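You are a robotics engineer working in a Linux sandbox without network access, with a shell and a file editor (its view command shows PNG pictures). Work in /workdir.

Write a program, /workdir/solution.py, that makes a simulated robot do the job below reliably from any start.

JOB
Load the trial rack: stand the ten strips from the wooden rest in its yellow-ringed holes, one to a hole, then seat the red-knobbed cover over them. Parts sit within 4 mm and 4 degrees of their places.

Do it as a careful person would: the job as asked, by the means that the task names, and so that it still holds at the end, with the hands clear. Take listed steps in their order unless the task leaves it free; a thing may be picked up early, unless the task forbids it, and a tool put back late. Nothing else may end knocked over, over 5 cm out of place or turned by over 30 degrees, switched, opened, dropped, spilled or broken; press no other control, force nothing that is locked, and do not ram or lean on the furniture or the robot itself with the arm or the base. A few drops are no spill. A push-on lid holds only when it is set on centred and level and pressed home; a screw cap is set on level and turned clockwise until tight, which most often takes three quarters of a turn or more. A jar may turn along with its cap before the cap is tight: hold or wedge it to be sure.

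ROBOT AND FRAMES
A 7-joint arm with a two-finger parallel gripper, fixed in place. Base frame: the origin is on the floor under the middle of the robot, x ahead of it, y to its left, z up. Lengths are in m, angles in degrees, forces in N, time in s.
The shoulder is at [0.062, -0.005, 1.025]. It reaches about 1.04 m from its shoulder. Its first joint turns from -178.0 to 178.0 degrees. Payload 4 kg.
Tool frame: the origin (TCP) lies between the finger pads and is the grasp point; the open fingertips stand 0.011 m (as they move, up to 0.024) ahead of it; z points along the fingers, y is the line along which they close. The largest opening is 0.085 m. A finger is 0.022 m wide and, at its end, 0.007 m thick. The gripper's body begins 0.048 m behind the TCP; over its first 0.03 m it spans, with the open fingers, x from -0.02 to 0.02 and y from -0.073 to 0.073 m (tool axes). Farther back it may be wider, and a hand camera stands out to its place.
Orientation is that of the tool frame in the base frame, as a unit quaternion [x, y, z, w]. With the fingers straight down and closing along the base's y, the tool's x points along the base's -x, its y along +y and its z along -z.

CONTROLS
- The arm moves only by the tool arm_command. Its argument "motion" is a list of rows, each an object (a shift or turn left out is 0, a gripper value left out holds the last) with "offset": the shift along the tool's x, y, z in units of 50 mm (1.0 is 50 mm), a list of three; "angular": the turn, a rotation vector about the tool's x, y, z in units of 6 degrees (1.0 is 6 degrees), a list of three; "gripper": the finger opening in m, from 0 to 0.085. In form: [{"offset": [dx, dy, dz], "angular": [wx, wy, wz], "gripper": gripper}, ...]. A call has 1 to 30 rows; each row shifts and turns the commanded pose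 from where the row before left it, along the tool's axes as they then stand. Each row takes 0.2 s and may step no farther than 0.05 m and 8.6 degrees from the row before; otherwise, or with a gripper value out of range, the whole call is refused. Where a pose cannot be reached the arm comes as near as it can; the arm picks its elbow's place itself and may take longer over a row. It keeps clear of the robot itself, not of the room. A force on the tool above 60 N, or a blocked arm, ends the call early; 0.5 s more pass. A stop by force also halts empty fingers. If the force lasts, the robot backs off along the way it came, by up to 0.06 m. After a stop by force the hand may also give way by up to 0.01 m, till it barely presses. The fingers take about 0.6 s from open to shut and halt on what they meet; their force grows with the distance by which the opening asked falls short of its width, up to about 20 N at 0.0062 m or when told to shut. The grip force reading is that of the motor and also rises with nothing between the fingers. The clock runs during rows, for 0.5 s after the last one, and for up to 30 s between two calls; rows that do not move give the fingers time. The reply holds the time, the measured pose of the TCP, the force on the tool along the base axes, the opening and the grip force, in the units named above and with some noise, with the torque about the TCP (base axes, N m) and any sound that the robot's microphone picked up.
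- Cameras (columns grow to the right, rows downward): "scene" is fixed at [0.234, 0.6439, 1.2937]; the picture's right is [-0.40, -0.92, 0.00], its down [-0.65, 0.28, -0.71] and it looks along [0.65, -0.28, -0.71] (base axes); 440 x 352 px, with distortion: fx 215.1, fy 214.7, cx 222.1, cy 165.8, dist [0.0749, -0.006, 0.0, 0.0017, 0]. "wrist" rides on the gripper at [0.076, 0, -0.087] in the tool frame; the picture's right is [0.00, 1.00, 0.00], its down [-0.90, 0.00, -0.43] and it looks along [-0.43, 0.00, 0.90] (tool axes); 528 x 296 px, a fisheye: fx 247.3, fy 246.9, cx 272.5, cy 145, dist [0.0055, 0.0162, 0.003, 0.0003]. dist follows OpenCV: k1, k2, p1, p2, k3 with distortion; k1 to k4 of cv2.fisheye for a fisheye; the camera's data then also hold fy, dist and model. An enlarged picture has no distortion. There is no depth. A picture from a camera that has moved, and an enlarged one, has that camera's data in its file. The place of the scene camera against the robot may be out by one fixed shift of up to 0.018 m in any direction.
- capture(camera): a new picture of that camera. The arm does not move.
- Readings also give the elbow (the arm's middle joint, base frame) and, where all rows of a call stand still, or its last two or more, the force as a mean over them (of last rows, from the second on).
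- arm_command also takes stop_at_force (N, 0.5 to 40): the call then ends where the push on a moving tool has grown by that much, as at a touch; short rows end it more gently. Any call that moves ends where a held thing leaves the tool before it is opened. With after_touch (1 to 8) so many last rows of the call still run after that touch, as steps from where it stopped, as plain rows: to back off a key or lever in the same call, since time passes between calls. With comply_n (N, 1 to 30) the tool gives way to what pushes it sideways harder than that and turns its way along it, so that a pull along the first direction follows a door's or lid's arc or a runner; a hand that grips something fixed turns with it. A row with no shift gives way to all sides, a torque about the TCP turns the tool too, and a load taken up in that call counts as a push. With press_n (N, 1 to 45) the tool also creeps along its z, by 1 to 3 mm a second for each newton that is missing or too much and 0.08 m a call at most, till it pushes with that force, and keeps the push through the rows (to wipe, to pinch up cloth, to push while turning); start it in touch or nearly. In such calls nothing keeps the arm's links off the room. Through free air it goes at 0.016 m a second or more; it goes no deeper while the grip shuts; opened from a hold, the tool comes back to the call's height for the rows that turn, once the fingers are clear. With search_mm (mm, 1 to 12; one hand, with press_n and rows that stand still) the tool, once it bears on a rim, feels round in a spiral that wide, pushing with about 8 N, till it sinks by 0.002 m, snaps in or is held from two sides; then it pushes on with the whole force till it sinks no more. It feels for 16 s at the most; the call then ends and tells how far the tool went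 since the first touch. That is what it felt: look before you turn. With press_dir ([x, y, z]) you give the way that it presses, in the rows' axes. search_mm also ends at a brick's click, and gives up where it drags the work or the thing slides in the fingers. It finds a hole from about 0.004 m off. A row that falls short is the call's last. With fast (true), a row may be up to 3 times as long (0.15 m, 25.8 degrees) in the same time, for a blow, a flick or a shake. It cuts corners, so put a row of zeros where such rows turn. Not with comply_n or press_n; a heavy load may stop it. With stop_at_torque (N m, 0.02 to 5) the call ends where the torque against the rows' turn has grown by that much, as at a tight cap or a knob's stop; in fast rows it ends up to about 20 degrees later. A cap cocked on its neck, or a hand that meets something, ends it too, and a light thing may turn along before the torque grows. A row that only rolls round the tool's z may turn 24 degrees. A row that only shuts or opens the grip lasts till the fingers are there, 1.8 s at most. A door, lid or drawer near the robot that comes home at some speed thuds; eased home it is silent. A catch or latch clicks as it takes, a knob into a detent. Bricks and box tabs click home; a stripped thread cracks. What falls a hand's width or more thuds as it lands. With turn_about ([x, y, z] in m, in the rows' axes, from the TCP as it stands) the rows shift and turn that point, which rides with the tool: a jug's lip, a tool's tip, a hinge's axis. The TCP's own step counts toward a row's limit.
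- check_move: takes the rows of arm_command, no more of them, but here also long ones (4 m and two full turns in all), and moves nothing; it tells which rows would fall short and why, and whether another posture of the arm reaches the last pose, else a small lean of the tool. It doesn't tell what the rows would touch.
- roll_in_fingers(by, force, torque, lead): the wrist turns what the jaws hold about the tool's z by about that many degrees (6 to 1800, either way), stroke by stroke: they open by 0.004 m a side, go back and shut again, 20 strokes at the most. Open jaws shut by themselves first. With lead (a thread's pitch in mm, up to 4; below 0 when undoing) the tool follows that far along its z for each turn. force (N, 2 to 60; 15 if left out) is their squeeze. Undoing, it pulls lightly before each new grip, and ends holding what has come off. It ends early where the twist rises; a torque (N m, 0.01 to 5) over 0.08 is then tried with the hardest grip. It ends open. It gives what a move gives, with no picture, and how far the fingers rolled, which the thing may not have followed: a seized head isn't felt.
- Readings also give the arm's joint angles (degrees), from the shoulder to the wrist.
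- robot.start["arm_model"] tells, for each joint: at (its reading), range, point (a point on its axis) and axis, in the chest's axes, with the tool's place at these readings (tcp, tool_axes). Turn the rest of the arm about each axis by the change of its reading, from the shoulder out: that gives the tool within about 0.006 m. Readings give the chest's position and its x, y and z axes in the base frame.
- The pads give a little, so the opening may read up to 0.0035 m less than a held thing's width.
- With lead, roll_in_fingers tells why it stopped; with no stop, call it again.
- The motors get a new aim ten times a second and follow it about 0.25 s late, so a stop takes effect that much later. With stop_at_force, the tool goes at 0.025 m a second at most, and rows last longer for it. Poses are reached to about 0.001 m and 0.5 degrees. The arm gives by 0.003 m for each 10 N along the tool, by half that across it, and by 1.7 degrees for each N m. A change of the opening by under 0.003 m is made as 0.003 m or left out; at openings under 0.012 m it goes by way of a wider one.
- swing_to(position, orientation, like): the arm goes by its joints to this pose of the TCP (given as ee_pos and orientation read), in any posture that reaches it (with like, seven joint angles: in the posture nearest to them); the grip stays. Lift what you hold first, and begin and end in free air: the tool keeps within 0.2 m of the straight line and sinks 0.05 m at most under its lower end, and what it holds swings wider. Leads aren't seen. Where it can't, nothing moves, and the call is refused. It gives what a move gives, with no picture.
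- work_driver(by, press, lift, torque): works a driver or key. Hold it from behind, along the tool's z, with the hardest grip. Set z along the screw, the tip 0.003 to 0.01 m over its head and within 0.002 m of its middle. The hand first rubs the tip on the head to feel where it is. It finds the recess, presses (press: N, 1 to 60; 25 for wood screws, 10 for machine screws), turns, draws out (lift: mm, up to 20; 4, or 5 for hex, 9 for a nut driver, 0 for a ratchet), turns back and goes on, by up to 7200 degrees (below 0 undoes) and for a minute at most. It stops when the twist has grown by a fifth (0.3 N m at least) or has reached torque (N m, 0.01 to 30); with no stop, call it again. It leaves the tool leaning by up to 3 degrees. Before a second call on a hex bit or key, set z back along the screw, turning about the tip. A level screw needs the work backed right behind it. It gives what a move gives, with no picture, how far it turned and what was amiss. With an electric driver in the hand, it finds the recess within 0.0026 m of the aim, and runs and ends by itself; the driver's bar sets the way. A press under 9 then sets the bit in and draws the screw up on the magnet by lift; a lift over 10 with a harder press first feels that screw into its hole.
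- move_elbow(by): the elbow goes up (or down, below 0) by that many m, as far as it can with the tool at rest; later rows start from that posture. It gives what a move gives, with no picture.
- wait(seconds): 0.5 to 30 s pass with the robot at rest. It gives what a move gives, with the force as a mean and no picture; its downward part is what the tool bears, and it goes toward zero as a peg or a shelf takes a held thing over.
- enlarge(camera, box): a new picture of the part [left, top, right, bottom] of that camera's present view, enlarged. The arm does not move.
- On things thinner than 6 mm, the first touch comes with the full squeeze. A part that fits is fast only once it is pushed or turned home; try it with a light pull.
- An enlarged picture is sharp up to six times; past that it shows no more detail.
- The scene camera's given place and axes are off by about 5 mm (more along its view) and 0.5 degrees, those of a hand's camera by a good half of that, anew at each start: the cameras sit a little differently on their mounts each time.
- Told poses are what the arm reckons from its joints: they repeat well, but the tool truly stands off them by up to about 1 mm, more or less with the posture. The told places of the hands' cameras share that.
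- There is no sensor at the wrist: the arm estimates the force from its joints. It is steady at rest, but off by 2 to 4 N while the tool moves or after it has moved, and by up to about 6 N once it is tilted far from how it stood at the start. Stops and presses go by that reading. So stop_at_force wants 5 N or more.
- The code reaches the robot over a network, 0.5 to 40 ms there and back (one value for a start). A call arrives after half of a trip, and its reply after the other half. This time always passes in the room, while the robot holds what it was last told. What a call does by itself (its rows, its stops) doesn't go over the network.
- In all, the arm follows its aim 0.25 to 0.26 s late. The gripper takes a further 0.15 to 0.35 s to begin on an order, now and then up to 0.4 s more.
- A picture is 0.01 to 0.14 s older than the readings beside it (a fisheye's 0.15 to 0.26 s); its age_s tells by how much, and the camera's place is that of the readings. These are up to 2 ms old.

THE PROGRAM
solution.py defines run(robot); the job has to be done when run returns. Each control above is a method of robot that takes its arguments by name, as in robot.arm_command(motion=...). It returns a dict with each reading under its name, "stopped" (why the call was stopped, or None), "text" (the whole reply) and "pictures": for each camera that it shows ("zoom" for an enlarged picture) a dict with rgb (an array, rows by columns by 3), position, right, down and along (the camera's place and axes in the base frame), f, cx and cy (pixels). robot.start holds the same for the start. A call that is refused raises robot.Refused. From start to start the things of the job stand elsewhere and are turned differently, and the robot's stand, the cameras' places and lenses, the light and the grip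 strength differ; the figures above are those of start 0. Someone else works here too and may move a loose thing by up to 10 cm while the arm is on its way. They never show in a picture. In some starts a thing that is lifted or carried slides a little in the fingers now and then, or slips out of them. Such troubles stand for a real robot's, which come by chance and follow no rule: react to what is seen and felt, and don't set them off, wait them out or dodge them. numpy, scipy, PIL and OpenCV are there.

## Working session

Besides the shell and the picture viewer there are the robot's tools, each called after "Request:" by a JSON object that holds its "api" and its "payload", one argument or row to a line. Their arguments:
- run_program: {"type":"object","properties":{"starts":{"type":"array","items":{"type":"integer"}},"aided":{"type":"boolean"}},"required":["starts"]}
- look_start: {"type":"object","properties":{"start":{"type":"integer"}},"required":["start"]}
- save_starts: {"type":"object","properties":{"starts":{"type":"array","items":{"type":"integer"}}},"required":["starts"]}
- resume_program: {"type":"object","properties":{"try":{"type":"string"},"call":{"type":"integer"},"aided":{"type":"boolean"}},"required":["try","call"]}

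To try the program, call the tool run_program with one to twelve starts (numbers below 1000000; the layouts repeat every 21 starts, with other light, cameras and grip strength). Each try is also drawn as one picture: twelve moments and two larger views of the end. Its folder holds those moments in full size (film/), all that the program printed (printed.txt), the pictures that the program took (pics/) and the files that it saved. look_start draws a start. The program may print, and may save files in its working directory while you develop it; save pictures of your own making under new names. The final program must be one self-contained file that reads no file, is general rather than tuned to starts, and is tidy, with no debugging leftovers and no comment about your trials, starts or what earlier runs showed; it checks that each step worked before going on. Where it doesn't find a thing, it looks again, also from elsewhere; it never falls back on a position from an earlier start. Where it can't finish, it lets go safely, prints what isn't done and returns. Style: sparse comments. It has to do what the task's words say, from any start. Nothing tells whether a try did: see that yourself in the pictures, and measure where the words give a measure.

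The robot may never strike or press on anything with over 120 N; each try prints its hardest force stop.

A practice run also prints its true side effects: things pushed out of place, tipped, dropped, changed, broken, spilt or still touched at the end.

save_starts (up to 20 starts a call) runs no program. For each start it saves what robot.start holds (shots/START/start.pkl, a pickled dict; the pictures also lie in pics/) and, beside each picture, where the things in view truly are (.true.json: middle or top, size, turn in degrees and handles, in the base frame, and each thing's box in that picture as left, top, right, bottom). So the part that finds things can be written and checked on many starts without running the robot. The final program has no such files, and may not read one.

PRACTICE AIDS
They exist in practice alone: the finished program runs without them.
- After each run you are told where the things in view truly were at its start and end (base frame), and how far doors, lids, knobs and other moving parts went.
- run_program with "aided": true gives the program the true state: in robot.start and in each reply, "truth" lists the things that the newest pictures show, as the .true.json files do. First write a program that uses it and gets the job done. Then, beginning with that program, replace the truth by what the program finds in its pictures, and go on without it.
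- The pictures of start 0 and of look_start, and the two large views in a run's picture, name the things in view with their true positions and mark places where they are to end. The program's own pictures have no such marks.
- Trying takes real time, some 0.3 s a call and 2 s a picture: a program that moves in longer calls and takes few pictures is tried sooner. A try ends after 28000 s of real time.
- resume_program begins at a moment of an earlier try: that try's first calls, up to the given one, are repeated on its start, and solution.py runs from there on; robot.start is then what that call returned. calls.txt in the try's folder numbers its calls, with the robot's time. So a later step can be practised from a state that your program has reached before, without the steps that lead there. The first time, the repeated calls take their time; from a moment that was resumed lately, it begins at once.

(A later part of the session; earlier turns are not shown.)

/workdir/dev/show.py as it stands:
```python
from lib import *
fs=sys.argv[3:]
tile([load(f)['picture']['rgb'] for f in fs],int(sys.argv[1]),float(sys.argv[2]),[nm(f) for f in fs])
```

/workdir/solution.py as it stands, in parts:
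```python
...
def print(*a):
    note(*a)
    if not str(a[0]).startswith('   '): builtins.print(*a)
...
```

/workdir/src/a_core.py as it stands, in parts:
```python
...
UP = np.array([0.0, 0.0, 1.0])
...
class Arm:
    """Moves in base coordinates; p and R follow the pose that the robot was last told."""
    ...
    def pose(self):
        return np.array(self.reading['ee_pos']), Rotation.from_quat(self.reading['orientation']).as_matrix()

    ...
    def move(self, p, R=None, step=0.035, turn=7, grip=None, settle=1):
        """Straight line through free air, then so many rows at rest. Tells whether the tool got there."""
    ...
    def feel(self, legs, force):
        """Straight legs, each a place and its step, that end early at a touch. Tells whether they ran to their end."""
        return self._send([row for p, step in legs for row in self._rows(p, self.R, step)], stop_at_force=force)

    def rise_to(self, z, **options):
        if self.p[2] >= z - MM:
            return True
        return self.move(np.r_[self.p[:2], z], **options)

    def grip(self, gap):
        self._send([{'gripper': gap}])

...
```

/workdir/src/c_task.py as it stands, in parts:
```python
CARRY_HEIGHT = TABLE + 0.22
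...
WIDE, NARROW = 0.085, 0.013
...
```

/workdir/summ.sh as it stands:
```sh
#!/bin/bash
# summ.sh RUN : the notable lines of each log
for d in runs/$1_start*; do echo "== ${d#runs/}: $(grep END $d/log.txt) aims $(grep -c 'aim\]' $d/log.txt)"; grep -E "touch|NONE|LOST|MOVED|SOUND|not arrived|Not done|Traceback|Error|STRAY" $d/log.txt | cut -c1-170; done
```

Request:
{"api": "run_program", "payload": {
  "starts": [110,114,116,119,120,121,122,123,124,125,126,127],
  "aided": true
}}

```text
start 110: the program ran to its end; ended at 500 s after 225 calls; force stops 0; side effects: none; picture: runs/016_start110/film.png
truly, at the start (base frame, m): trial rack middle [0.673, 0.165, 0.775], turned 89.0 degrees; test strip middle [0.595, -0.028, 0.779], turned 23.0 degrees; test strip middle [0.603, -0.054, 0.779], turned 20.0 degrees; test strip middle [0.611, -0.081, 0.779], turned 20.0 degrees; test strip middle [0.623, -0.107, 0.779], turned 18.0 degrees; test strip middle [0.631, -0.134, 0.779], turned 24.0 degrees; test strip middle [0.688, 0.008, 0.779], turned 19.0 degrees; test strip middle [0.696, -0.019, 0.779], turned 24.0 degrees; test strip middle [0.709, -0.044, 0.779], turned 23.0 degrees; test strip middle [0.716, -0.071, 0.779], turned 21.0 degrees; test strip middle [0.728, -0.097, 0.779], turned 18.0 degrees; trial cover middle [0.694, 0.474, 0.782], turned -111.0 degrees; wooden rest middle [0.66, -0.063, 0.764], turned -69.0 degrees
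truly, at the end (base frame, m): trial rack middle [0.673, 0.165, 0.775], turned 89.0 degrees; test strip middle [0.634, 0.118, 0.789], turned 6.0 degrees; test strip middle [0.635, 0.142, 0.789], turned 6.0 degrees; test strip middle [0.634, 0.195, 0.789], turned 86.0 degrees; test strip middle [0.635, 0.22, 0.789], turned 86.0 degrees; trial cover middle [0.674, 0.164, 0.824], turned -91.0 degrees; wooden rest middle [0.66, -0.063, 0.764], turned -69.0 degrees; spare strip middle [0.916, 0.306, 0.755], turned 90.0 degrees; top-up tub middle [0.93, 0.3, 0.775], turned 88.0 degrees; spare strip middle [0.926, 0.308, 0.755], turned 93.0 degrees; spare strip middle [0.935, 0.293, 0.755], turned 92.0 degrees; spare strip middle [0.945, 0.282, 0.755], turned 90.0 degrees; spare strip middle [0.955, 0.289, 0.755], turned 89.0 degrees; spare strip middle [0.965, 0.286, 0.755], turned 87.0 degrees; flask cup middle [0.87, 0.525, 0.982], turned 90.0 degrees

start 114: the program ran to its end; ended at 337 s after 169 calls; force stops 0; side effects: none; picture: runs/016_start114/film.png
truly, at the start (base frame, m): trial rack middle [0.637, 0.186, 0.775], turned -90.0 degrees; test strip middle [0.548, 0.028, 0.779], turned -6.0 degrees; test strip middle [0.543, 0.0, 0.779], turned -9.0 degrees; test strip middle [0.536, -0.027, 0.779], turned -8.0 degrees; test strip middle [0.535, -0.055, 0.779], turned -10.0 degrees; test strip middle [0.529, -0.083, 0.779], turned -5.0 degrees; test strip middle [0.646, 0.014, 0.779], turned -9.0 degrees; test strip middle [0.641, -0.013, 0.779], turned -5.0 degrees; test strip middle [0.64, -0.041, 0.779], turned -6.0 degrees; test strip middle [0.634, -0.069, 0.779], turned -8.0 degrees; test strip middle [0.632, -0.097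, 0.779], turned -10.0 degrees; trial cover middle [0.606, 0.417, 0.782], turned -83.0 degrees; wooden rest middle [0.588, -0.034, 0.764], turned -98.0 degrees
truly, at the end (base frame, m): trial rack middle [0.637, 0.186, 0.775], turned -90.0 degrees; test strip middle [0.548, 0.028, 0.779], turned -6.0 degrees; test strip middle [0.637, 0.156, 0.789], turned -92.0 degrees; test strip middle [0.638, 0.183, 0.789], turned -161.0 degrees; test strip middle [0.676, 0.181, 0.789], turned -163.0 degrees; test strip middle [0.676, 0.156, 0.789], turned -163.0 degrees; test strip middle [0.646, 0.014, 0.779], turned -9.0 degrees; test strip middle [0.637, 0.233, 0.789], turned -161.0 degrees; test strip middle [0.677, 0.233, 0.789], turned -161.0 degrees; test strip middle [0.637, 0.208, 0.789], turned -163.0 degrees; test strip middle [0.676, 0.207, 0.789], turned -163.0 degrees; trial cover middle [0.606, 0.417, 0.782], turned -83.0 degrees; wooden rest middle [0.588, -0.034, 0.764], turned -98.0 degrees
Not done: no strip is left on the rest. 8 of 10 strips stand; the cover is not seated.

start 116: the program ran to its end; ended at 430 s after 222 calls; force stops 0; side effects: none; picture: runs/016_start116/film.png
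truly, at the start (base frame, m): trial rack middle [0.653, 0.136, 0.775], turned -80.0 degrees; test strip middle [0.652, -0.038, 0.779], turned -17.0 degrees; test strip middle [0.641, -0.064, 0.779], turned -20.0 degrees; test strip middle [0.63, -0.09, 0.779], turned -19.0 degrees; test strip middle [0.623, -0.117, 0.779], turned -21.0 degrees; test strip middle [0.612, -0.143, 0.779], turned -16.0 degrees; test strip middle [0.746, -0.07, 0.779], turned -20.0 degrees; test strip middle [0.736, -0.096, 0.779], turned -16.0 degrees; test strip middle [0.729, -0.123, 0.779], turned -17.0 degrees; test strip middle [0.717, -0.149, 0.779], turned -19.0 degrees; test strip middle [0.71, -0.176, 0.779], turned -21.0 degrees; trial cover middle [0.634, 0.403, 0.782], turned 121.0 degrees; wooden rest middle [0.68, -0.107, 0.764], turned -109.0 degrees
truly, at the end (base frame, m): trial rack middle [0.648, 0.136, 0.775], turned -77.0 degrees; test strip middle [0.691, 0.117, 0.789], turned -39.0 degrees; test strip middle [0.699, 0.092, 0.789], turned -174.0 degrees; test strip middle [0.676, 0.191, 0.789], turned 141.0 degrees; test strip middle [0.685, 0.14, 0.789], turned 110.0 degrees; trial cover middle [0.651, 0.135, 0.824], turned 103.0 degrees; wooden rest middle [0.68, -0.107, 0.764], turned -109.0 degrees; spare strip middle [0.856, 0.257, 0.755], turned 93.0 degrees; top-up tub middle [0.88, 0.25, 0.775], turned 88.0 degrees; spare strip middle [0.866, 0.256, 0.755], turned 90.0 degrees; spare strip middle [0.876, 0.258, 0.755], turned 93.0 degrees; spare strip middle [0.886, 0.243, 0.755], turned 92.0 degrees; spare strip middle [0.895, 0.232, 0.755], turned 90.0 degrees; spare strip middle [0.905, 0.239, 0.755], turned 89.0 degrees; flask cup middle [0.82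, 0.475, 0.982], turned 90.0 degrees; spare strip middle [0.915, 0.236, 0.755], turned 87.0 degrees

start 119: the program ran to its end; ended at 441 s after 229 calls; force stops 0; side effects: none; picture: runs/016_start119/film.png
truly, at the start (base frame, m): trial rack middle [0.761, 0.2, 0.775], turned 97.0 degrees; test strip middle [0.65, -0.084, 0.779], turned 4.0 degrees; test strip middle [0.751, 0.03, 0.779], turned 0.0 degrees; trial cover middle [0.736, 0.453, 0.782], turned -85.0 degrees
truly, at the end (base frame, m): trial rack middle [0.761, 0.2, 0.775], turned 97.0 degrees; test strip middle [0.725, 0.174, 0.789], turned -32.0 degrees; test strip middle [0.728, 0.148, 0.789], turned 84.0 degrees; test strip middle [0.722, 0.2, 0.789], turned 84.0 degrees; test strip middle [0.719, 0.223, 0.789], turned 84.0 degrees; test strip middle [0.716, 0.25, 0.789], turned 84.0 degrees; trial cover middle [0.762, 0.201, 0.824], turned -83.0 degrees; wooden rest middle [0.701, -0.027, 0.764], turned -89.0 degrees; spare strip middle [0.956, 0.307, 0.755], turned 93.0 degrees; top-up tub middle [0.98, 0.3, 0.775], turned 88.0 degrees; spare strip middle [0.966, 0.307, 0.755], turned 90.0 degrees; spare strip middle [0.976, 0.308, 0.755], turned 93.0 degrees; spare strip middle [0.985, 0.293, 0.755], turned 92.0 degrees; spare strip middle [0.995, 0.282, 0.755], turned 90.0 degrees; flask cup middle [0.92, 0.525, 0.982], turned 90.0 degrees; spare strip middle [1.005, 0.29, 0.755], turned 89.0 degrees

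start 120: the program ran to its end; ended at 453 s after 222 calls; force stops 0; side effects: none; picture: runs/016_start120/film.png
truly, at the start (base frame, m): trial rack middle [0.649, 0.299, 0.775], turned 120.0 degrees; test strip middle [0.603, 0.084, 0.779], turned 14.0 degrees; test strip middle [0.607, 0.057, 0.779], turned 11.0 degrees; test strip middle [0.61, 0.029, 0.779], turned 11.0 degrees; test strip middle [0.618, 0.002, 0.779], turned 9.0 degrees; test strip middle [0.622, -0.026, 0.779], turned 15.0 degrees; test strip middle [0.704, 0.077, 0.779], turned 15.0 degrees; test strip middle [0.713, 0.05, 0.779], turned 14.0 degrees; test strip middle [0.716, 0.022, 0.779], turned 12.0 degrees; test strip middle [0.723, -0.005, 0.779], turned 9.0 degrees; trial cover middle [0.651, 0.535, 0.782], turned 2.0 degrees; wooden rest middle [0.662, 0.04, 0.764], turned -78.0 degrees; heaped strip middle [0.831, -0.232, 0.751], turned -120.0 degrees
truly, at the end (base frame, m): trial rack middle [0.649, 0.299, 0.775], turned 120.0 degrees; test strip middle [0.641, 0.238, 0.789], turned 23.0 degrees; test strip middle [0.627, 0.261, 0.789], turned 94.0 degrees; test strip middle [0.614, 0.281, 0.789], turned 23.0 degrees; trial cover middle [0.65, 0.299, 0.824], turned -60.0 degrees; wooden rest middle [0.662, 0.04, 0.764], turned -78.0 degrees; spare strip middle [0.856, 0.407, 0.755], turned 93.0 degrees; top-up tub middle [0.88, 0.4, 0.775], turned 88.0 degrees; spare strip middle [0.866, 0.406, 0.755], turned 90.0 degrees; spare strip middle [0.876, 0.408, 0.755], turned 93.0 degrees; spare strip middle [0.885, 0.393, 0.755], turned 92.0 degrees; spare strip middle [0.895, 0.382, 0.755], turned 90.0 degrees; flask cup middle [0.82, 0.625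, 0.982], turned 90.0 degrees; spare strip middle [0.905, 0.389, 0.755], turned 89.0 degrees; spare strip middle [0.915, 0.386, 0.755], turned 87.0 degrees; vacuum flask middle [0.82, 0.625, 0.876], turned 90.0 degrees

start 121: the program ran to its end; ended at 492 s after 225 calls; force stops 0; side effects: none; picture: runs/016_start121/film.png
truly, at the start (base frame, m): trial rack middle [0.686, 0.063, 0.775], turned -168.0 degrees; test strip middle [0.579, -0.142, 0.779], turned 16.0 degrees; test strip middle [0.584, -0.17, 0.779], turned 13.0 degrees; test strip middle [0.588, -0.198, 0.779], turned 13.0 degrees; test strip middle [0.597, -0.224, 0.779], turned 11.0 degrees; test strip middle [0.602, -0.252, 0.779], turned 17.0 degrees; test strip middle [0.676, -0.118, 0.779], turned 12.0 degrees; test strip middle [0.681, -0.146, 0.779], turned 17.0 degrees; test strip middle [0.69, -0.172, 0.779], turned 16.0 degrees; test strip middle [0.694, -0.2, 0.779], turned 14.0 degrees; test strip middle [0.703, -0.227, 0.779], turned 11.0 degrees; trial cover middle [0.658, 0.35, 0.782], turned -81.0 degrees; wooden rest middle [0.64, -0.185, 0.764], turned -76.0 degrees
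truly, at the end (base frame, m): trial rack middle [0.686, 0.063, 0.775], turned -168.0 degrees; test strip middle [0.641, 0.013, 0.789], turned 78.0 degrees; test strip middle [0.666, 0.019, 0.789], turned 111.0 degrees; test strip middle [0.691, 0.023, 0.789], turned 78.0 degrees; test strip middle [0.716, 0.03, 0.789], turned 111.0 degrees; test strip middle [0.741, 0.036, 0.789], turned 111.0 degrees; trial cover middle [0.687, 0.064, 0.824], turned -168.0 degrees; spare strip middle [0.846, 0.195, 0.755], turned 91.0 degrees; wooden rest middle [0.64, -0.185, 0.764], turned -76.0 degrees; spare strip middle [0.856, 0.207, 0.755], turned 93.0 degrees; top-up tub middle [0.88, 0.2, 0.775], turned 88.0 degrees; spare strip middle [0.866, 0.206, 0.755], turned 90.0 degrees; spare strip middle [0.876, 0.208, 0.755], turned 93.0 degrees; spare strip middle [0.886, 0.193, 0.755], turned 92.0 degrees; spare strip middle [0.895, 0.182, 0.755], turned 90.0 degrees; spare strip middle [0.905, 0.189, 0.755], turned 89.0 degrees
truly, parts that move: digital scale tare button slides from 0 (shut) to 2 (open) mm: -0 at the start, -0 to -0 on the way, -0 at the end

start 122: the program ran to its end; ended at 265 s after 129 calls; force stops 0; side effects: none; picture: runs/016_start122/film.png
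truly, at the start (base frame, m): trial rack middle [0.623, 0.281, 0.775], turned -23.0 degrees; test strip middle [0.623, 0.087, 0.779], turned 11.0 degrees; test strip middle [0.637, -0.024, 0.779], turned 12.0 degrees; test strip middle [0.721, 0.103, 0.779], turned 8.0 degrees; test strip middle [0.724, 0.075, 0.779], turned 12.0 degrees; trial cover middle [0.546, 0.563, 0.782], turned -90.0 degrees
truly, at the end (base frame, m): trial rack middle [0.623, 0.281, 0.775], turned -23.0 degrees; test strip middle [0.623, 0.087, 0.779], turned 11.0 degrees; test strip middle [0.603, 0.29, 0.789], turned 96.0 degrees; test strip middle [0.628, 0.031, 0.779], turned 8.0 degrees; test strip middle [0.634, 0.004, 0.779], turned 6.0 degrees; test strip middle [0.665, 0.304, 0.789], turned -88.0 degrees; test strip middle [0.721, 0.103, 0.779], turned 8.0 degrees; test strip middle [0.58, 0.299, 0.789], turned -88.0 degrees; test strip middle [0.618, 0.325, 0.789], turned -88.0 degrees; test strip middle [0.641, 0.315, 0.789], turned -88.0 degrees; test strip middle [0.595, 0.335, 0.789], turned -88.0 degrees; trial cover middle [0.546, 0.563, 0.782], turned -90.0 degrees; wooden rest middle [0.68, 0.04, 0.764], turned -81.0 degrees; heaped strip middle [0.781, -0.232, 0.751], turned -120.0 degrees; heaped strip middle [0.738, -0.272, 0.761], turned 133.0 degrees; heaped strip middle [0.718, -0.273, 0.754], turned 88.0 degrees
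Not done: no strip is left on the rest. 6 of 10 strips stand; the cover is not seated.

start 123: the program ran to its end; ended at 493 s after 225 calls; force stops 0; side effects: none; picture: runs/016_start123/film.png
truly, at the start (base frame, m): trial rack middle [0.64, 0.135, 0.775], turned -179.0 degrees; test strip middle [0.498, -0.049, 0.779], turned 14.0 degrees; test strip middle [0.502, -0.076, 0.779], turned 10.0 degrees; test strip middle [0.505, -0.104, 0.779], turned 11.0 degrees; test strip middle [0.513, -0.131, 0.779], turned 9.0 degrees; test strip middle [0.517, -0.159, 0.779], turned 15.0 degrees; test strip middle [0.595, -0.029, 0.779], turned 10.0 degrees; test strip middle [0.6, -0.056, 0.779], turned 15.0 degrees; test strip middle [0.608, -0.083, 0.779], turned 14.0 degrees; test strip middle [0.611, -0.111, 0.779], turned 12.0 degrees; test strip middle [0.618, -0.138, 0.779], turned 9.0 degrees; trial cover middle [0.582, 0.366, 0.782], turned 174.0 degrees
truly, at the end (base frame, m): trial rack middle [0.64, 0.135, 0.775], turned -179.0 degrees; test strip middle [0.612, 0.096, 0.789], turned -97.0 degrees; test strip middle [0.637, 0.096, 0.789], turned 76.0 degrees; test strip middle [0.664, 0.097, 0.789], turned -97.0 degrees; test strip middle [0.689, 0.096, 0.789], turned 76.0 degrees; trial cover middle [0.64, 0.134, 0.824], turned -179.0 degrees; spare strip middle [0.796, 0.245, 0.755], turned 91.0 degrees; wooden rest middle [0.557, -0.094, 0.764], turned -78.0 degrees; spare strip middle [0.806, 0.257, 0.755], turned 93.0 degrees; top-up tub middle [0.83, 0.25, 0.775], turned 88.0 degrees; spare strip middle [0.816, 0.256, 0.755], turned 90.0 degrees; spare strip middle [0.826, 0.258, 0.755], turned 93.0 degrees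; spare strip middle [0.836, 0.243, 0.755], turned 92.0 degrees; spare strip middle [0.845, 0.232, 0.755], turned 90.0 degrees; spare strip middle [0.855, 0.239, 0.755], turned 89.0 degrees; spare strip middle [0.865, 0.236, 0.755], turned 87.0 degrees

start 124: the program ran to its end; ended at 444 s after 220 calls; force stops 0; side effects: none; picture: runs/016_start124/film.png
truly, at the start (base frame, m): trial rack middle [0.668, 0.235, 0.775], turned -113.0 degrees; test strip middle [0.556, 0.051, 0.779], turned -7.0 degrees; test strip middle [0.55, 0.023, 0.779], turned -11.0 degrees; test strip middle [0.542, -0.004, 0.779], turned -10.0 degrees; test strip middle [0.54, -0.032, 0.779], turned -12.0 degrees; test strip middle [0.533, -0.059, 0.779], turned -6.0 degrees; test strip middle [0.654, 0.035, 0.779], turned -11.0 degrees; test strip middle [0.648, 0.007, 0.779], turned -6.0 degrees; test strip middle [0.646, -0.021, 0.779], turned -7.0 degrees; test strip middle [0.639, -0.048, 0.779], turned -9.0 degrees; test strip middle [0.636, -0.076, 0.779], turned -12.0 degrees; trial cover middle [0.628, 0.503, 0.782], turned -79.0 degrees; wooden rest middle [0.594, -0.012, 0.764], turned -99.0 degrees
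truly, at the end (base frame, m): trial rack middle [0.668, 0.235, 0.775], turned -113.0 degrees; test strip middle [0.703, 0.216, 0.789], turned 129.0 degrees; test strip middle [0.693, 0.193, 0.789], turned 129.0 degrees; test strip middle [0.684, 0.17, 0.789], turned 129.0 degrees; test strip middle [0.722, 0.264, 0.789], turned 129.0 degrees; test strip middle [0.712, 0.24, 0.789], turned 129.0 degrees; trial cover middle [0.668, 0.234, 0.824], turned -113.0 degrees; wooden rest middle [0.594, -0.012, 0.764], turned -99.0 degrees; spare strip middle [0.856, 0.357, 0.755], turned 93.0 degrees; top-up tub middle [0.88, 0.35, 0.775], turned 88.0 degrees; spare strip middle [0.866, 0.356, 0.755], turned 90.0 degrees; spare strip middle [0.876, 0.358, 0.755], turned 93.0 degrees; spare strip middle [0.885, 0.343, 0.755], turned 92.0 degrees; spare strip middle [0.895, 0.332, 0.755], turned 90.0 degrees; spare strip middle [0.905, 0.339, 0.755], turned 89.0 degrees; spare strip middle [0.915, 0.336, 0.755], turned 87.0 degrees

start 125: the program ran to its end; ended at 423 s after 224 calls; force stops 0; side effects: none; picture: runs/016_start125/film.png
truly, at the start (base frame, m): trial rack middle [0.575, 0.186, 0.775], turned 178.0 degrees; test strip middle [0.572, 0.067, 0.779], turned -3.0 degrees; test strip middle [0.568, 0.039, 0.779], turned -6.0 degrees; test strip middle [0.563, 0.011, 0.779], turned -6.0 degrees; test strip middle [0.563, -0.017, 0.779], turned -8.0 degrees; test strip middle [0.558, -0.044, 0.779], turned -2.0 degrees; test strip middle [0.671, 0.058, 0.779], turned -7.0 degrees; test strip middle [0.667, 0.03, 0.779], turned -2.0 degrees; test strip middle [0.668, 0.002, 0.779], turned -3.0 degrees; test strip middle [0.662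, -0.025, 0.779], turned -5.0 degrees; test strip middle [0.662, -0.053, 0.779], turned -8.0 degrees; trial cover middle [0.597, 0.432, 0.782], turned 178.0 degrees; wooden rest middle [0.616, 0.007, 0.764], turned -95.0 degrees
truly, at the end (base frame, m): trial rack middle [0.575, 0.186, 0.775], turned 178.0 degrees; test strip middle [0.519, 0.149, 0.789], turned -90.0 degrees; test strip middle [0.545, 0.149, 0.789], turned -90.0 degrees; test strip middle [0.57, 0.147, 0.789], turned 78.0 degrees; test strip middle [0.595, 0.147, 0.789], turned 78.0 degrees; test strip middle [0.621, 0.146, 0.789], turned -90.0 degrees; trial cover middle [0.574, 0.185, 0.824], turned 178.0 degrees; wooden rest middle [0.616, 0.007, 0.764], turned -95.0 degrees; spare strip middle [0.806, 0.357, 0.755], turned 93.0 degrees; top-up tub middle [0.83, 0.35, 0.775], turned 88.0 degrees; spare strip middle [0.816, 0.356, 0.755], turned 90.0 degrees; spare strip middle [0.826, 0.358, 0.755], turned 93.0 degrees; spare strip middle [0.836, 0.342, 0.755], turned 92.0 degrees; spare strip middle [0.845, 0.331, 0.755], turned 90.0 degrees; spare strip middle [0.855, 0.339, 0.755], turned 89.0 degrees; spare strip middle [0.865, 0.336, 0.755], turned 87.0 degrees

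start 126: the program ran to its end; ended at 456 s after 220 calls; force stops 0; side effects: none; picture: runs/016_start126/film.png
truly, at the start (base frame, m): trial rack middle [0.59, 0.117, 0.775], turned -88.0 degrees; test strip middle [0.671, -0.064, 0.779], turned 14.0 degrees; test strip middle [0.675, -0.091, 0.779], turned 11.0 degrees; test strip middle [0.678, -0.119, 0.779], turned 11.0 degrees; test strip middle [0.686, -0.146, 0.779], turned 9.0 degrees; test strip middle [0.69, -0.174, 0.779], turned 15.0 degrees; test strip middle [0.767, -0.043, 0.779], turned 10.0 degrees; test strip middle [0.772, -0.071, 0.779], turned 15.0 degrees; test strip middle [0.781, -0.097, 0.779], turned 14.0 degrees; test strip middle [0.784, -0.125, 0.779], turned 12.0 degrees; test strip middle [0.791, -0.152, 0.779], turned 9.0 degrees; trial cover middle [0.638, 0.361, 0.782], turned 95.0 degrees; wooden rest middle [0.729, -0.108, 0.764], turned -78.0 degrees
truly, at the end (base frame, m): trial rack middle [0.59, 0.117, 0.775], turned -88.0 degrees; test strip middle [0.629, 0.062, 0.789], turned 158.0 degrees; test strip middle [0.629, 0.089, 0.789], turned 95.0 degrees; test strip middle [0.628, 0.115, 0.789], turned 95.0 degrees; test strip middle [0.628, 0.139, 0.789], turned 158.0 degrees; test strip middle [0.627, 0.166, 0.789], turned 95.0 degrees; trial cover middle [0.589, 0.116, 0.824], turned 91.0 degrees; wooden rest middle [0.729, -0.108, 0.764], turned -78.0 degrees; spare strip middle [0.866, 0.256, 0.755], turned 90.0 degrees; top-up tub middle [0.88, 0.25, 0.775], turned 88.0 degrees; spare strip middle [0.876, 0.258, 0.755], turned 93.0 degrees; spare strip middle [0.886, 0.242, 0.755], turned 92.0 degrees; spare strip middle [0.895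, 0.231, 0.755], turned 90.0 degrees; spare strip middle [0.905, 0.239, 0.755], turned 89.0 degrees; flask cup middle [0.82, 0.475, 0.982], turned 90.0 degrees

start 127: the program ran to its end; ended at 437 s after 225 calls; force stops 0; side effects: none; picture: runs/016_start127/film.png
truly, at the start (base frame, m): trial rack middle [0.692, 0.111, 0.775], turned 102.0 degrees; test strip middle [0.66, -0.055, 0.779], turned -6.0 degrees; test strip middle [0.654, -0.083, 0.779], turned -9.0 degrees; test strip middle [0.648, -0.11, 0.779], turned -9.0 degrees; test strip middle [0.646, -0.138, 0.779], turned -11.0 degrees; test strip middle [0.64, -0.166, 0.779], turned -5.0 degrees; test strip middle [0.758, -0.069, 0.779], turned -9.0 degrees; test strip middle [0.753, -0.096, 0.779], turned -5.0 degrees; test strip middle [0.752, -0.124, 0.779], turned -6.0 degrees; test strip middle [0.745, -0.152, 0.779], turned -8.0 degrees; test strip middle [0.743, -0.18, 0.779], turned -10.0 degrees; trial cover middle [0.606, 0.37, 0.782], turned 98.0 degrees; wooden rest middle [0.7, -0.117, 0.764], turned -98.0 degrees
truly, at the end (base frame, m): trial rack middle [0.692, 0.111, 0.775], turned 102.0 degrees; test strip middle [0.664, 0.056, 0.789], turned 11.0 degrees; test strip middle [0.66, 0.08, 0.789], turned 11.0 degrees; test strip middle [0.654, 0.105, 0.789], turned 59.0 degrees; test strip middle [0.648, 0.131, 0.789], turned 11.0 degrees; test strip middle [0.643, 0.156, 0.789], turned 11.0 degrees; trial cover middle [0.693, 0.111, 0.824], turned 102.0 degrees; spare strip middle [0.846, 0.195, 0.755], turned 91.0 degrees; spare strip middle [0.856, 0.207, 0.755], turned 93.0 degrees; wooden rest middle [0.7, -0.117, 0.764], turned -98.0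 degrees; top-up tub middle [0.88, 0.2, 0.775], turned 88.0 degrees; spare strip middle [0.866, 0.206, 0.755], turned 90.0 degrees; spare strip middle [0.876, 0.208, 0.755], turned 93.0 degrees; spare strip middle [0.886, 0.193, 0.755], turned 92.0 degrees; spare strip middle [0.895, 0.182, 0.755], turned 90.0 degrees; flask cup middle [0.82, 0.425, 0.982], turned 90.0 degrees
```

```bash
cd /workdir; ./summ.sh 016; grep -E " rest |rack " runs/016_start{114,122,116}/log.txt | cut -c1-150; python3 dev/show.py 3 1 runs/016_start{114,122}/v*find_rest.pkl
```

```text
== 016_start110:  500.4 END filled 10 covered True aims 10
== 016_start114:  337.0 END filled 8 covered False aims 8
 335.4 Not done: no strip is left on the rest. 8 of 10 strips stand; the cover is not seated.
== 016_start116:  429.7 END filled 10 covered True aims 10
 429.7 MOVED trial rack [0.653, 0.136, 0.775] -80.0 [0.648, 0.136, 0.775] -77.0
== 016_start119:  441.2 END filled 10 covered True aims 11
== 016_start120:  453.2 END filled 10 covered True aims 10
== 016_start121:  491.6 END filled 10 covered True aims 10
== 016_start122:  265.2 END filled 6 covered False aims 7
 263.5 Not done: no strip is left on the rest. 6 of 10 strips stand; the cover is not seated.
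== 016_start123:  493.1 END filled 10 covered True aims 10
== 016_start124:  443.9 END filled 10 covered True aims 10
== 016_start125:  422.7 END filled 10 covered True aims 10
== 016_start126:  456.4 END filled 10 covered True aims 10
== 016_start127:  436.7 END filled 10 covered True aims 11
runs/016_start114/log.txt:   0.0       rest score 0.25
runs/016_start114/log.txt:  18.5 rack [636. 188. 802.] -90.4 ('err', ([-1.3 ,  1.54,  2.13]), (-0.4), 0)
runs/016_start114/log.txt:  36.2 rack [638. 186. 800.] -90.5 ('err', ([0.6 , 0.13, 0.05]), (-0.5), 0)
runs/016_start114/log.txt:  44.3       rest score 0.23
runs/016_start114/log.txt:  44.3 rest [590. -34. 758.] 171 7 ('err', ([ 1.8 , -0.08, -0.  ]), -1.0, 0)
runs/016_start114/log.txt: 295.0       rest score 0.24
runs/016_start114/log.txt: 295.0 rest [590. -38. 758.] 171 1 ('err', ([ 1.8 , -4.08, -0.  ]), -1.0, 0)
runs/016_start114/log.txt: 335.4       rest score 0.24
runs/016_start114/log.txt: 335.4 rest [590. -38. 758.] 171 0 ('err', ([ 1.8 , -4.08, -0.  ]), -1.0, 0)
runs/016_start122/log.txt:   0.0       rest score 0.12
runs/016_start122/log.txt:  16.7 rack [624. 279. 800.] -23.2 ('err', ([ 1.29, -1.59,  0.17]), (-0.2), 0)
runs/016_start122/log.txt:  34.3 rack [623. 281. 800.] -23.2 ('err', ([ 0.5 , -0.22, -0.01]), (-0.2), 0)
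runs/016_start122/log.txt:  42.4       rest score 0.27
runs/016_start122/log.txt:  42.4 rest [682.  38. 758.] 9 6 ('err', ([ 2., -2., -0.]), 0.0, 0)
runs/016_start122/log.txt: 263.5       rest score 0.27
runs/016_start122/log.txt: 263.5 rest [682.  38. 758.] 9 0 ('err', ([ 2., -2., -0.]), 0.0, 0)
runs/016_start116/log.txt:   0.0       rest score 0.22
runs/016_start116/log.txt:  18.2 rack [651. 134. 794.] -80.2 ('err', ([-1.81, -2.14, -5.87]), (-0.2), 0)
runs/016_start116/log.txt:  36.1 rack [654. 136. 800.] -80.1 ('err', ([0.71, 0.25, 0.03]), (-0.1), 0)
runs/016_start116/log.txt:  44.2       rest score 0.25
runs/016_start116/log.txt:  44.2 rest [ 682. -110.  758.] 162 10 ('err', ([ 2.  , -3.08, -0.  ]), 1.0, 0)
runs/016_start116/log.txt: 392.4 rack [654. 136. 800.] -80.0 ('err', ([1.04, 0.25, 0.15]), (-0.0), 0)
runs/016_start116/log.txt: 429.7 MOVED trial rack [0.653, 0.136, 0.775] -80.0 [0.648, 0.136, 0.775] -77.0
```

View /workdir/m1.png

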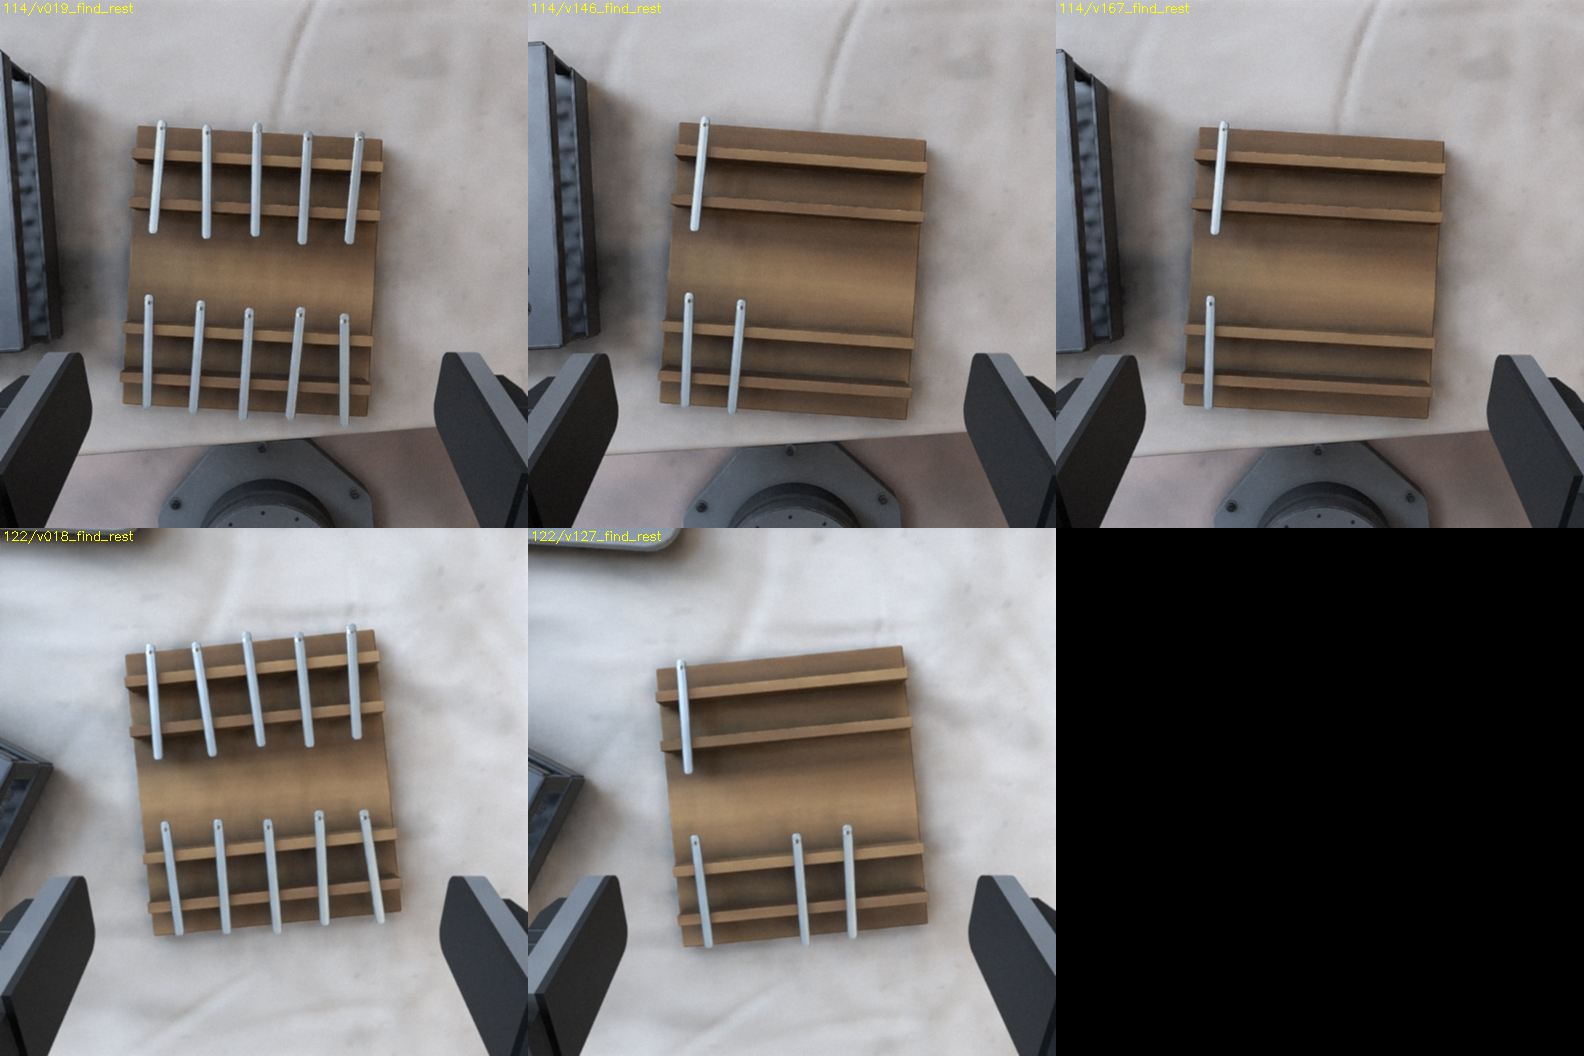

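```bash
cd /workdir && tail -22 runs/016_start116/log.txt | cut -c1-200; tail -22 runs/016_start116/calls.txt | cut -c1-220; for d in runs/01[56]_start*; do echo $d; grep -A2 "lower_cover\]" $d/log.txt | grep -E "cover \[|outline" | cut -c1-130 | paste - - | sed 's/  */ /g'; done
```

```text
 385.1       stub: sides 0.65 top 0.79 at 20.6 [0.3 0.3]
 392.4   [193 find_rack]
 392.4 rack [654. 136. 800.] -80.0 ('err', ([1.04, 0.25, 0.15]), (-0.0), 0)
 397.8   [197 sight_cover]
 397.8       outline [23 24 20 21] [ 0.7 -0.3  0.4 -0.6]
 397.8 cover [634. 403. 790.] 121.4 ('err', ([0.31, 0.44, 0.94]), (0.4), 0)
 397.8 cover grip 1 [-0. 15.] [52. 52. 52. 44. 44. 44. 34. 34. 34.]
 399.9   [199 take_cover]
 399.9       outline [17 23 23 12] [ 0.7  0.6 -1.  -0. ]
 399.9 cover [635. 404. 789.] 121.3 ('err', ([ 0.99,  1.04, -0.06]), (0.3), 0)
 413.7   [209 lower_cover]
 413.7       outline [10 23 21  6] [ 0.8  1.5 -2.  -0.2]
 413.7 cover [655. 138. 883.] 99.8 ('err', ([ 1.88,  0.76, -2.47]), (-0.2), 0)
 415.7   [211 lower_cover]
 415.7       outline [ 7 23 23  5] [ 0.5 -0.1  0.8 -0.2]
 415.7 cover [655. 136. 849.] 99.7 ('err', ([ 1.56,  1.16, -1.71]), (-0.3), 0)
 420.0    cover bears at -1.5 [0.5, 0.1, 9.0]
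 429.7 MOVED trial rack [0.653, 0.136, 0.775] -80.0 [0.648, 0.136, 0.775] -77.0
 429.7   [220 sight_cover]
 429.7       outline [15 23 19 24] [-0.2  0.5  0.8 -1. ]
 429.7 cover [652. 135. 833.] 103.0 [-2.2 -1.5  0.8] ('err', ([ 0.85, -0.25,  1.25]), (0.0), 0)
 429.7 END filled 10 covered True
199 399.9 s capture
200 400.8 s arm_command
201 402.9 s arm_command
202 404.8 s arm_command
203 406.3 s arm_command
204 407.4 s arm_command
205 409.4 s arm_command
206 411.1 s arm_command
207 412.2 s arm_command
208 413.7 s arm_command
209 413.8 s capture
210 415.7 s arm_command
211 415.7 s capture
212 416.9 s arm_command
213 420.0 s arm_command
214 421.7 s arm_command
215 423.4 s arm_command
216 424.5 s arm_command
217 426.1 s arm_command
218 427.8 s swing_to
219 429.7 s arm_command
220 429.7 s enlarge
runs/015_start105
 449.4 outline [12 22 23 3] [ 0.1 0.8 -0.6 0.2]	 449.4 cover [590. 117. 884.] 92.0 ('err', array([ 0.99, 0.47, -1.11]), np.float64(-0.0), 0)
 451.6 outline [ 9 22 23 3] [ 0.5 -0.2 0.2 0.3]	 451.6 cover [590. 116. 848.] 92.0 ('err', array([ 1.34, 0.46, -1.32]), np.float64(0.0), 0)
runs/015_start107
 413.6 outline [ 0 19 14 11] [-1.2 -0.7 0.6 -0. ]	 413.6 cover [560. 115. 886.] 13.4 ('err', array([ 0.32, -0.74, -0.87]), np.float64(-0.6), 0)
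 415.7 outline [ 0 21 12 11] [ 0.1 -0.1 0.1 -0.1]	 415.7 cover [562. 116. 848.] 13.4 ('err', array([ 0.63, -1.21, -1.44]), np.float64(-0.6), 0)
runs/015_start108
 422.5 outline [ 6 11 16 10] [-0.3 0.5 -0.7 -0.1]	 422.5 cover [681. 201. 884.] 17.1 ('err', array([ 1.24, 0.63, -1.23]), np.float64(0.1), 0)
 424.6 outline [ 3 15 17 10] [ 0.7 -0.1 0.3 -0.1]	 424.6 cover [682. 200. 848.] 17.2 ('err', array([ 1.25, 0.03, -1.17]), np.float64(0.2), 0)
runs/015_start109
 428.6 outline [ 2 19 16 11] [-1.2 0.9 -1.6 0.1]	 428.6 cover [705. 272. 883.] 81.6 ('err', array([ 1.04, 0.65, -0.13]), np.float64(-0.4), 0)
 430.5 outline [ 0 22 17 11] [-0.3 -0.2 0.1 -0. ]	 430.5 cover [706. 271. 848.] 81.5 ('err', array([ 0.98, 0.59, -0.38]), np.float64(-0.5), 0)
runs/015_start110
runs/015_start111
 446.1 outline [13 4 14 12] [-1.2 0.2 -1. 0.5]	 446.1 cover [721. 187. 884.] -90.5 ('err', array([-0.25, -0.22, -1.55]), np.float64(0.5), 0)
 448.1 outline [12 4 16 12] [-0.3 -0.1 0.3 -0.1]	 448.1 cover [722. 186. 848.] -91.1 ('err', array([-0.28, -0.54, -1.2 ]), np.float64(-0.1), 0)
runs/015_start112
 423.6 outline [15 22 10 4] [ 0.5 -0.7 -1.8 -0. ]	 423.6 cover [ 486. -470. 883.] 84.1 ('err', array([-0.03, 0.88, -0.29]), np.float64(0.1), 0)
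 425.6 outline [18 20 10 2] [0.1 0.1 0. 0.1]	 425.6 cover [ 485. -469. 848.] 84.2 ('err', array([-0.51, 0.76, -0.47]), np.float64(0.2), 0)
runs/015_start113
 454.2 outline [ 0 13 14 20] [-0.9 -0.2 -5.4 -0.3]	 454.2 cover [709. 168. 880.] 13.7 ('err', array([0.39, 0.59, 0.07]), np.float64(-0.3), 0)
 456.1 outline [ 0 15 14 20] [-0.1 0.1 0.7 0.2]	 456.1 cover [710. 168. 849.] 14.2 ('err', array([ 0.21, -0.12, -0.83]), np.float64(0.2), 0)
runs/015_start114
runs/015_start115
 412.8 outline [ 7 17 19 0] [-0.5 -0.4 -0.4 -0. ]	 412.8 cover [724. 93. 885.] 86.8 ('err', array([ 0.69, 1.05, -1.88]), np.float64(-0.2), 0)
 414.9 outline [ 9 18 21 5] [ 0.5 -0.1 -0.1 -0. ]	 414.9 cover [725. 93. 848.] 86.8 ('err', array([ 0.61, 0.36, -1.63]), np.float64(-0.2), 0)
runs/015_start116
runs/015_start118
 420.1 outline [ 6 10 17 19] [-0.2 0.9 -0.3 0.1]	 420.1 cover [678. 135. 885.] -31.5 ('err', array([ 0.42, 1.08, -0.83]), np.float64(0.5), 0)
 422.2 outline [ 6 10 17 19] [0.2 0.5 0.1 0.1]	 422.2 cover [679. 135. 848.] -31.5 ('err', array([ 0.85, 1.65, -1.37]), np.float64(0.5), 0)
runs/016_start110
 483.0 outline [ 3 20 16 9] [-0.5 -0.1 0.5 -0.1]	 483.0 cover [673. 165. 886.] 89.2 ('err', ([ 0.16, 1.47, -0.99]), (0.2), 0)
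 485.1 outline [ 3 20 15 8] [-0.1 -0.7 -0.7 0.4]	 485.1 cover [673. 165. 847.] 89.7 ('err', ([ 0.49, 0.94, -1.19]), (-0.3), 0)
runs/016_start114
runs/016_start116
 413.7 outline [10 23 21 6] [ 0.8 1.5 -2. -0.2]	 413.7 cover [655. 138. 883.] 99.8 ('err', ([ 1.88, 0.76, -2.47]), (-0.2), 0)
 415.7 outline [ 7 23 23 5] [ 0.5 -0.1 0.8 -0.2]	 415.7 cover [655. 136. 849.] 99.7 ('err', ([ 1.56, 1.16, -1.71]), (-0.3), 0)
runs/016_start119
 425.1 outline [10 24 24 1] [ 0.4 0.8 -0. -0.2]	 425.1 cover [762. 201. 885.] 96.6 ('err', ([ 0.81, -0.02, -0.51]), (0.6), 0)
 427.2 outline [10 24 24 2] [-0.1 0.2 0.2 -0.1]	 427.2 cover [761. 200. 848.] 96.7 ('err', ([ 0.36, 0.38, -1.27]), (0.7), 0)
runs/016_start120
 436.7 outline [12 4 14 22] [ 0.4 1.5 -0.5 -0. ]	 436.7 cover [649. 300. 885.] -59.9 ('err', ([ 0.15, -0.14, -0.97]), (0.1), 0)
 438.9 outline [12 2 16 21] [ 0. -0.9 0. 0. ]	 438.9 cover [649. 298. 848.] -59.8 ('err', ([-0.22, -0.49, -1.5 ]), (0.2), 0)
runs/016_start121
 474.9 outline [ 6 20 13 9] [-0.3 -0.1 -1.6 -1.2]	 474.9 cover [686. 64. 883.] 11.2 ('err', ([ 0.19, -0.16, -1.14]), (0.2), 0)
 476.9 outline [ 6 20 16 10] [-0.7 0.2 0.1 0.1]	 476.9 cover [686. 64. 848.] 12.5 ('err', ([-0.14, 0.07, -1.4 ]), (0.5), 0)
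runs/016_start122
runs/016_start123
 476.8 outline [14 21 2 10] [ 0.3 0.6 -0.1 -0.5]	 476.8 cover [641. 135. 885.] 180.5 ('err', ([ 1.15, 0.23, -1.62]), (-0.5), 0)
 479.0 outline [14 21 2 11] [ 0.4 -0. 0.3 0.1]	 479.0 cover [641. 135. 848.] 181.0 ('err', ([ 1.27, 0.59, -1.23]), (0.0), 0)
runs/016_start124
 427.5 outline [ 2 19 18 7] [-0.1 -0.3 0.2 0.2]	 427.5 cover [668. 234. 885.] 67.6 ('err', ([-0.28, -0.64, -1.3 ]), (-0.4), 0)
 429.6 outline [ 8 19 16 5] [ 0.3 1.2 -1.3 0.5]	 429.6 cover [668. 236. 847.] 68.0 ('err', ([ 0.15, 0.83, -1.81]), (-0.0), 0)
runs/016_start125
 406.6 outline [16 19 3 5] [-0.2 0.3 0.2 -0.5]	 406.6 cover [575. 187. 885.] 177.8 ('err', ([ 0.15, 0.91, -0.32]), (-0.2), 0)
 408.7 outline [16 20 4 10] [ 1.1 0.7 -1.7 0.1]	 408.7 cover [576. 187. 846.] 178.4 ('err', ([ 1.42, 1.27, -2.17]), (-0.6), 0)
runs/016_start126
 440.5 outline [11 23 23 2] [-0. 0.5 -0.1 0.2]	 440.5 cover [590. 117. 885.] 91.9 ('err', ([ 0.83, 0.4 , -1.59]), (-0.1), 0)
 442.7 outline [ 9 22 23 1] [ 0.2 0.3 -0.2 0.2]	 442.7 cover [590. 117. 848.] 91.9 ('err', ([ 0.99, 1.16, -1.7 ]), (-0.1), 0)
runs/016_start127
 420.6 outline [ 9 21 24 5] [-0.2 0.3 -0.6 0.3]	 420.6 cover [693. 111. 884.] 102.5 ('err', ([ 0.63, 0.5 , -1.08]), (0.5), 0)
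 422.7 outline [ 7 21 24 5] [ 0.2 -0.2 0.2 -0.1]	 422.7 cover [693. 111. 848.] 102.0 ('err', ([ 0.96, 0.03, -0.33]), (0.0), 0)
```

```bash
cd /workdir && python3 dev/show.py 2 1.5 runs/016_start116/v*{take_cover,lower_cover}.pkl
```

```text
(no output)
```

View /workdir/m1.png

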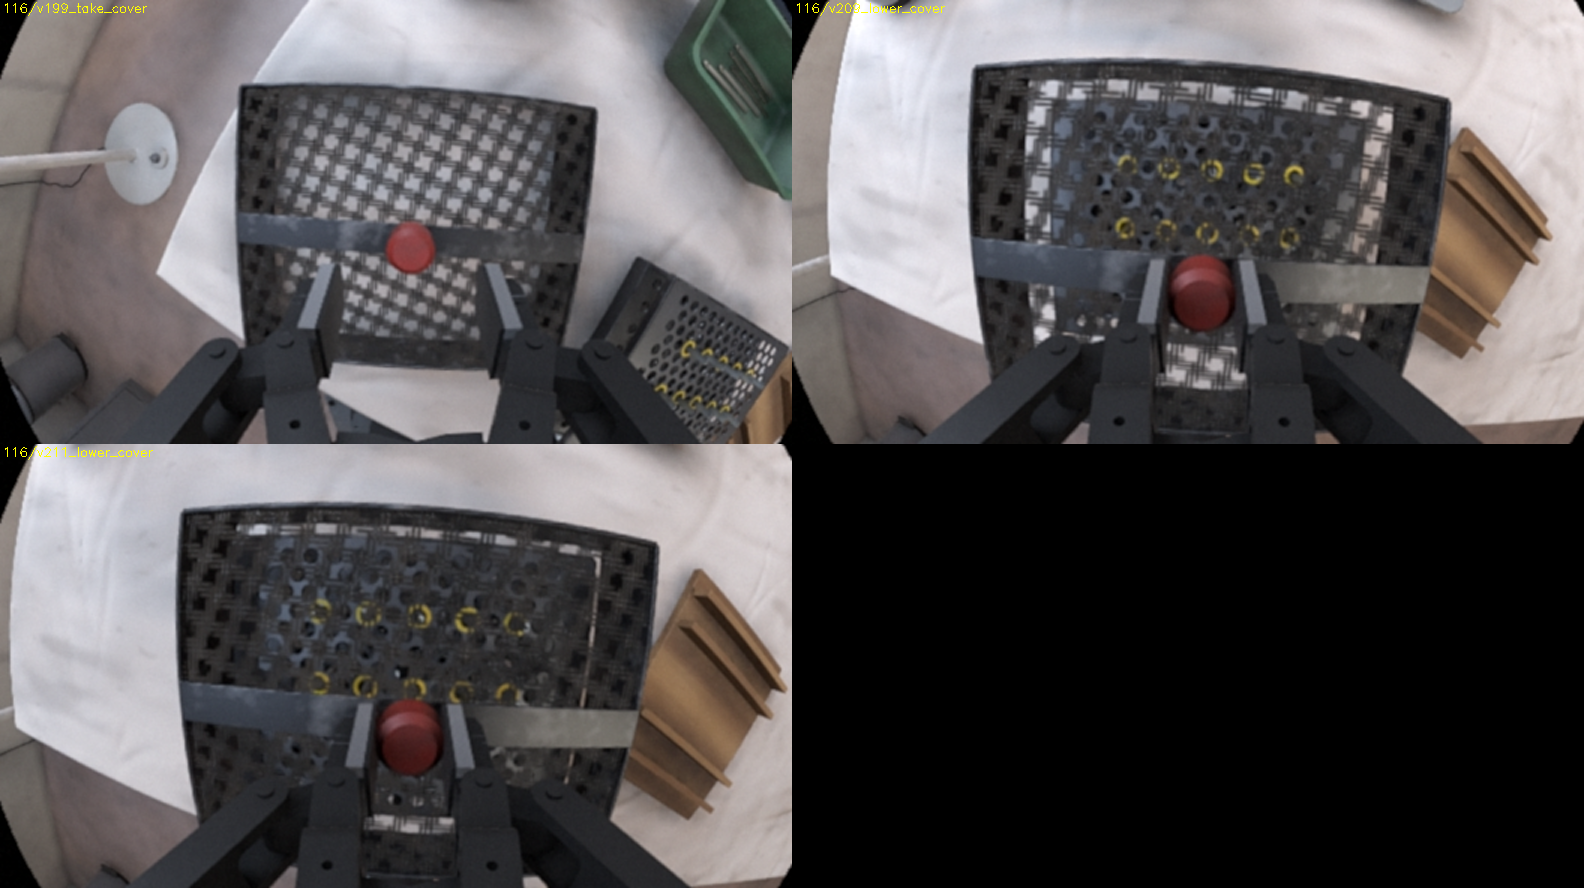

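```bash
cd /workdir && cat src/a_core.py src/b_vision.py src/c_task.py > solution.py && cat >> solution.py <<'E'

note = print
def run(robot):
    arm = Arm(robot)
    def tell(tag):
        r = robot.capture(camera='wrist'); T = r['truth'] + robot.capture(camera='scene')['truth']
        seen = {t['name']: (t['centre'], t['yaw'], t['tilt']) for t in T if t['name'] in ('trial rack', 'trial cover')}
        print(tag, np.round(arm.pose[0], 4), arm.reading['wrist_force'], seen)
    tell('start')
    start = arm.p
    arm.feel([(start - 0.019 * UP, 0.0015)], 12); tell('down')
    arm.grip(0.05); tell('open')
    arm.move(arm.p + 0.05 * UP, step=0.012); tell('up')
    arm.rise_to(CARRY_HEIGHT, grip=WIDE); tell('high')
E
```

```text
(no output)
```

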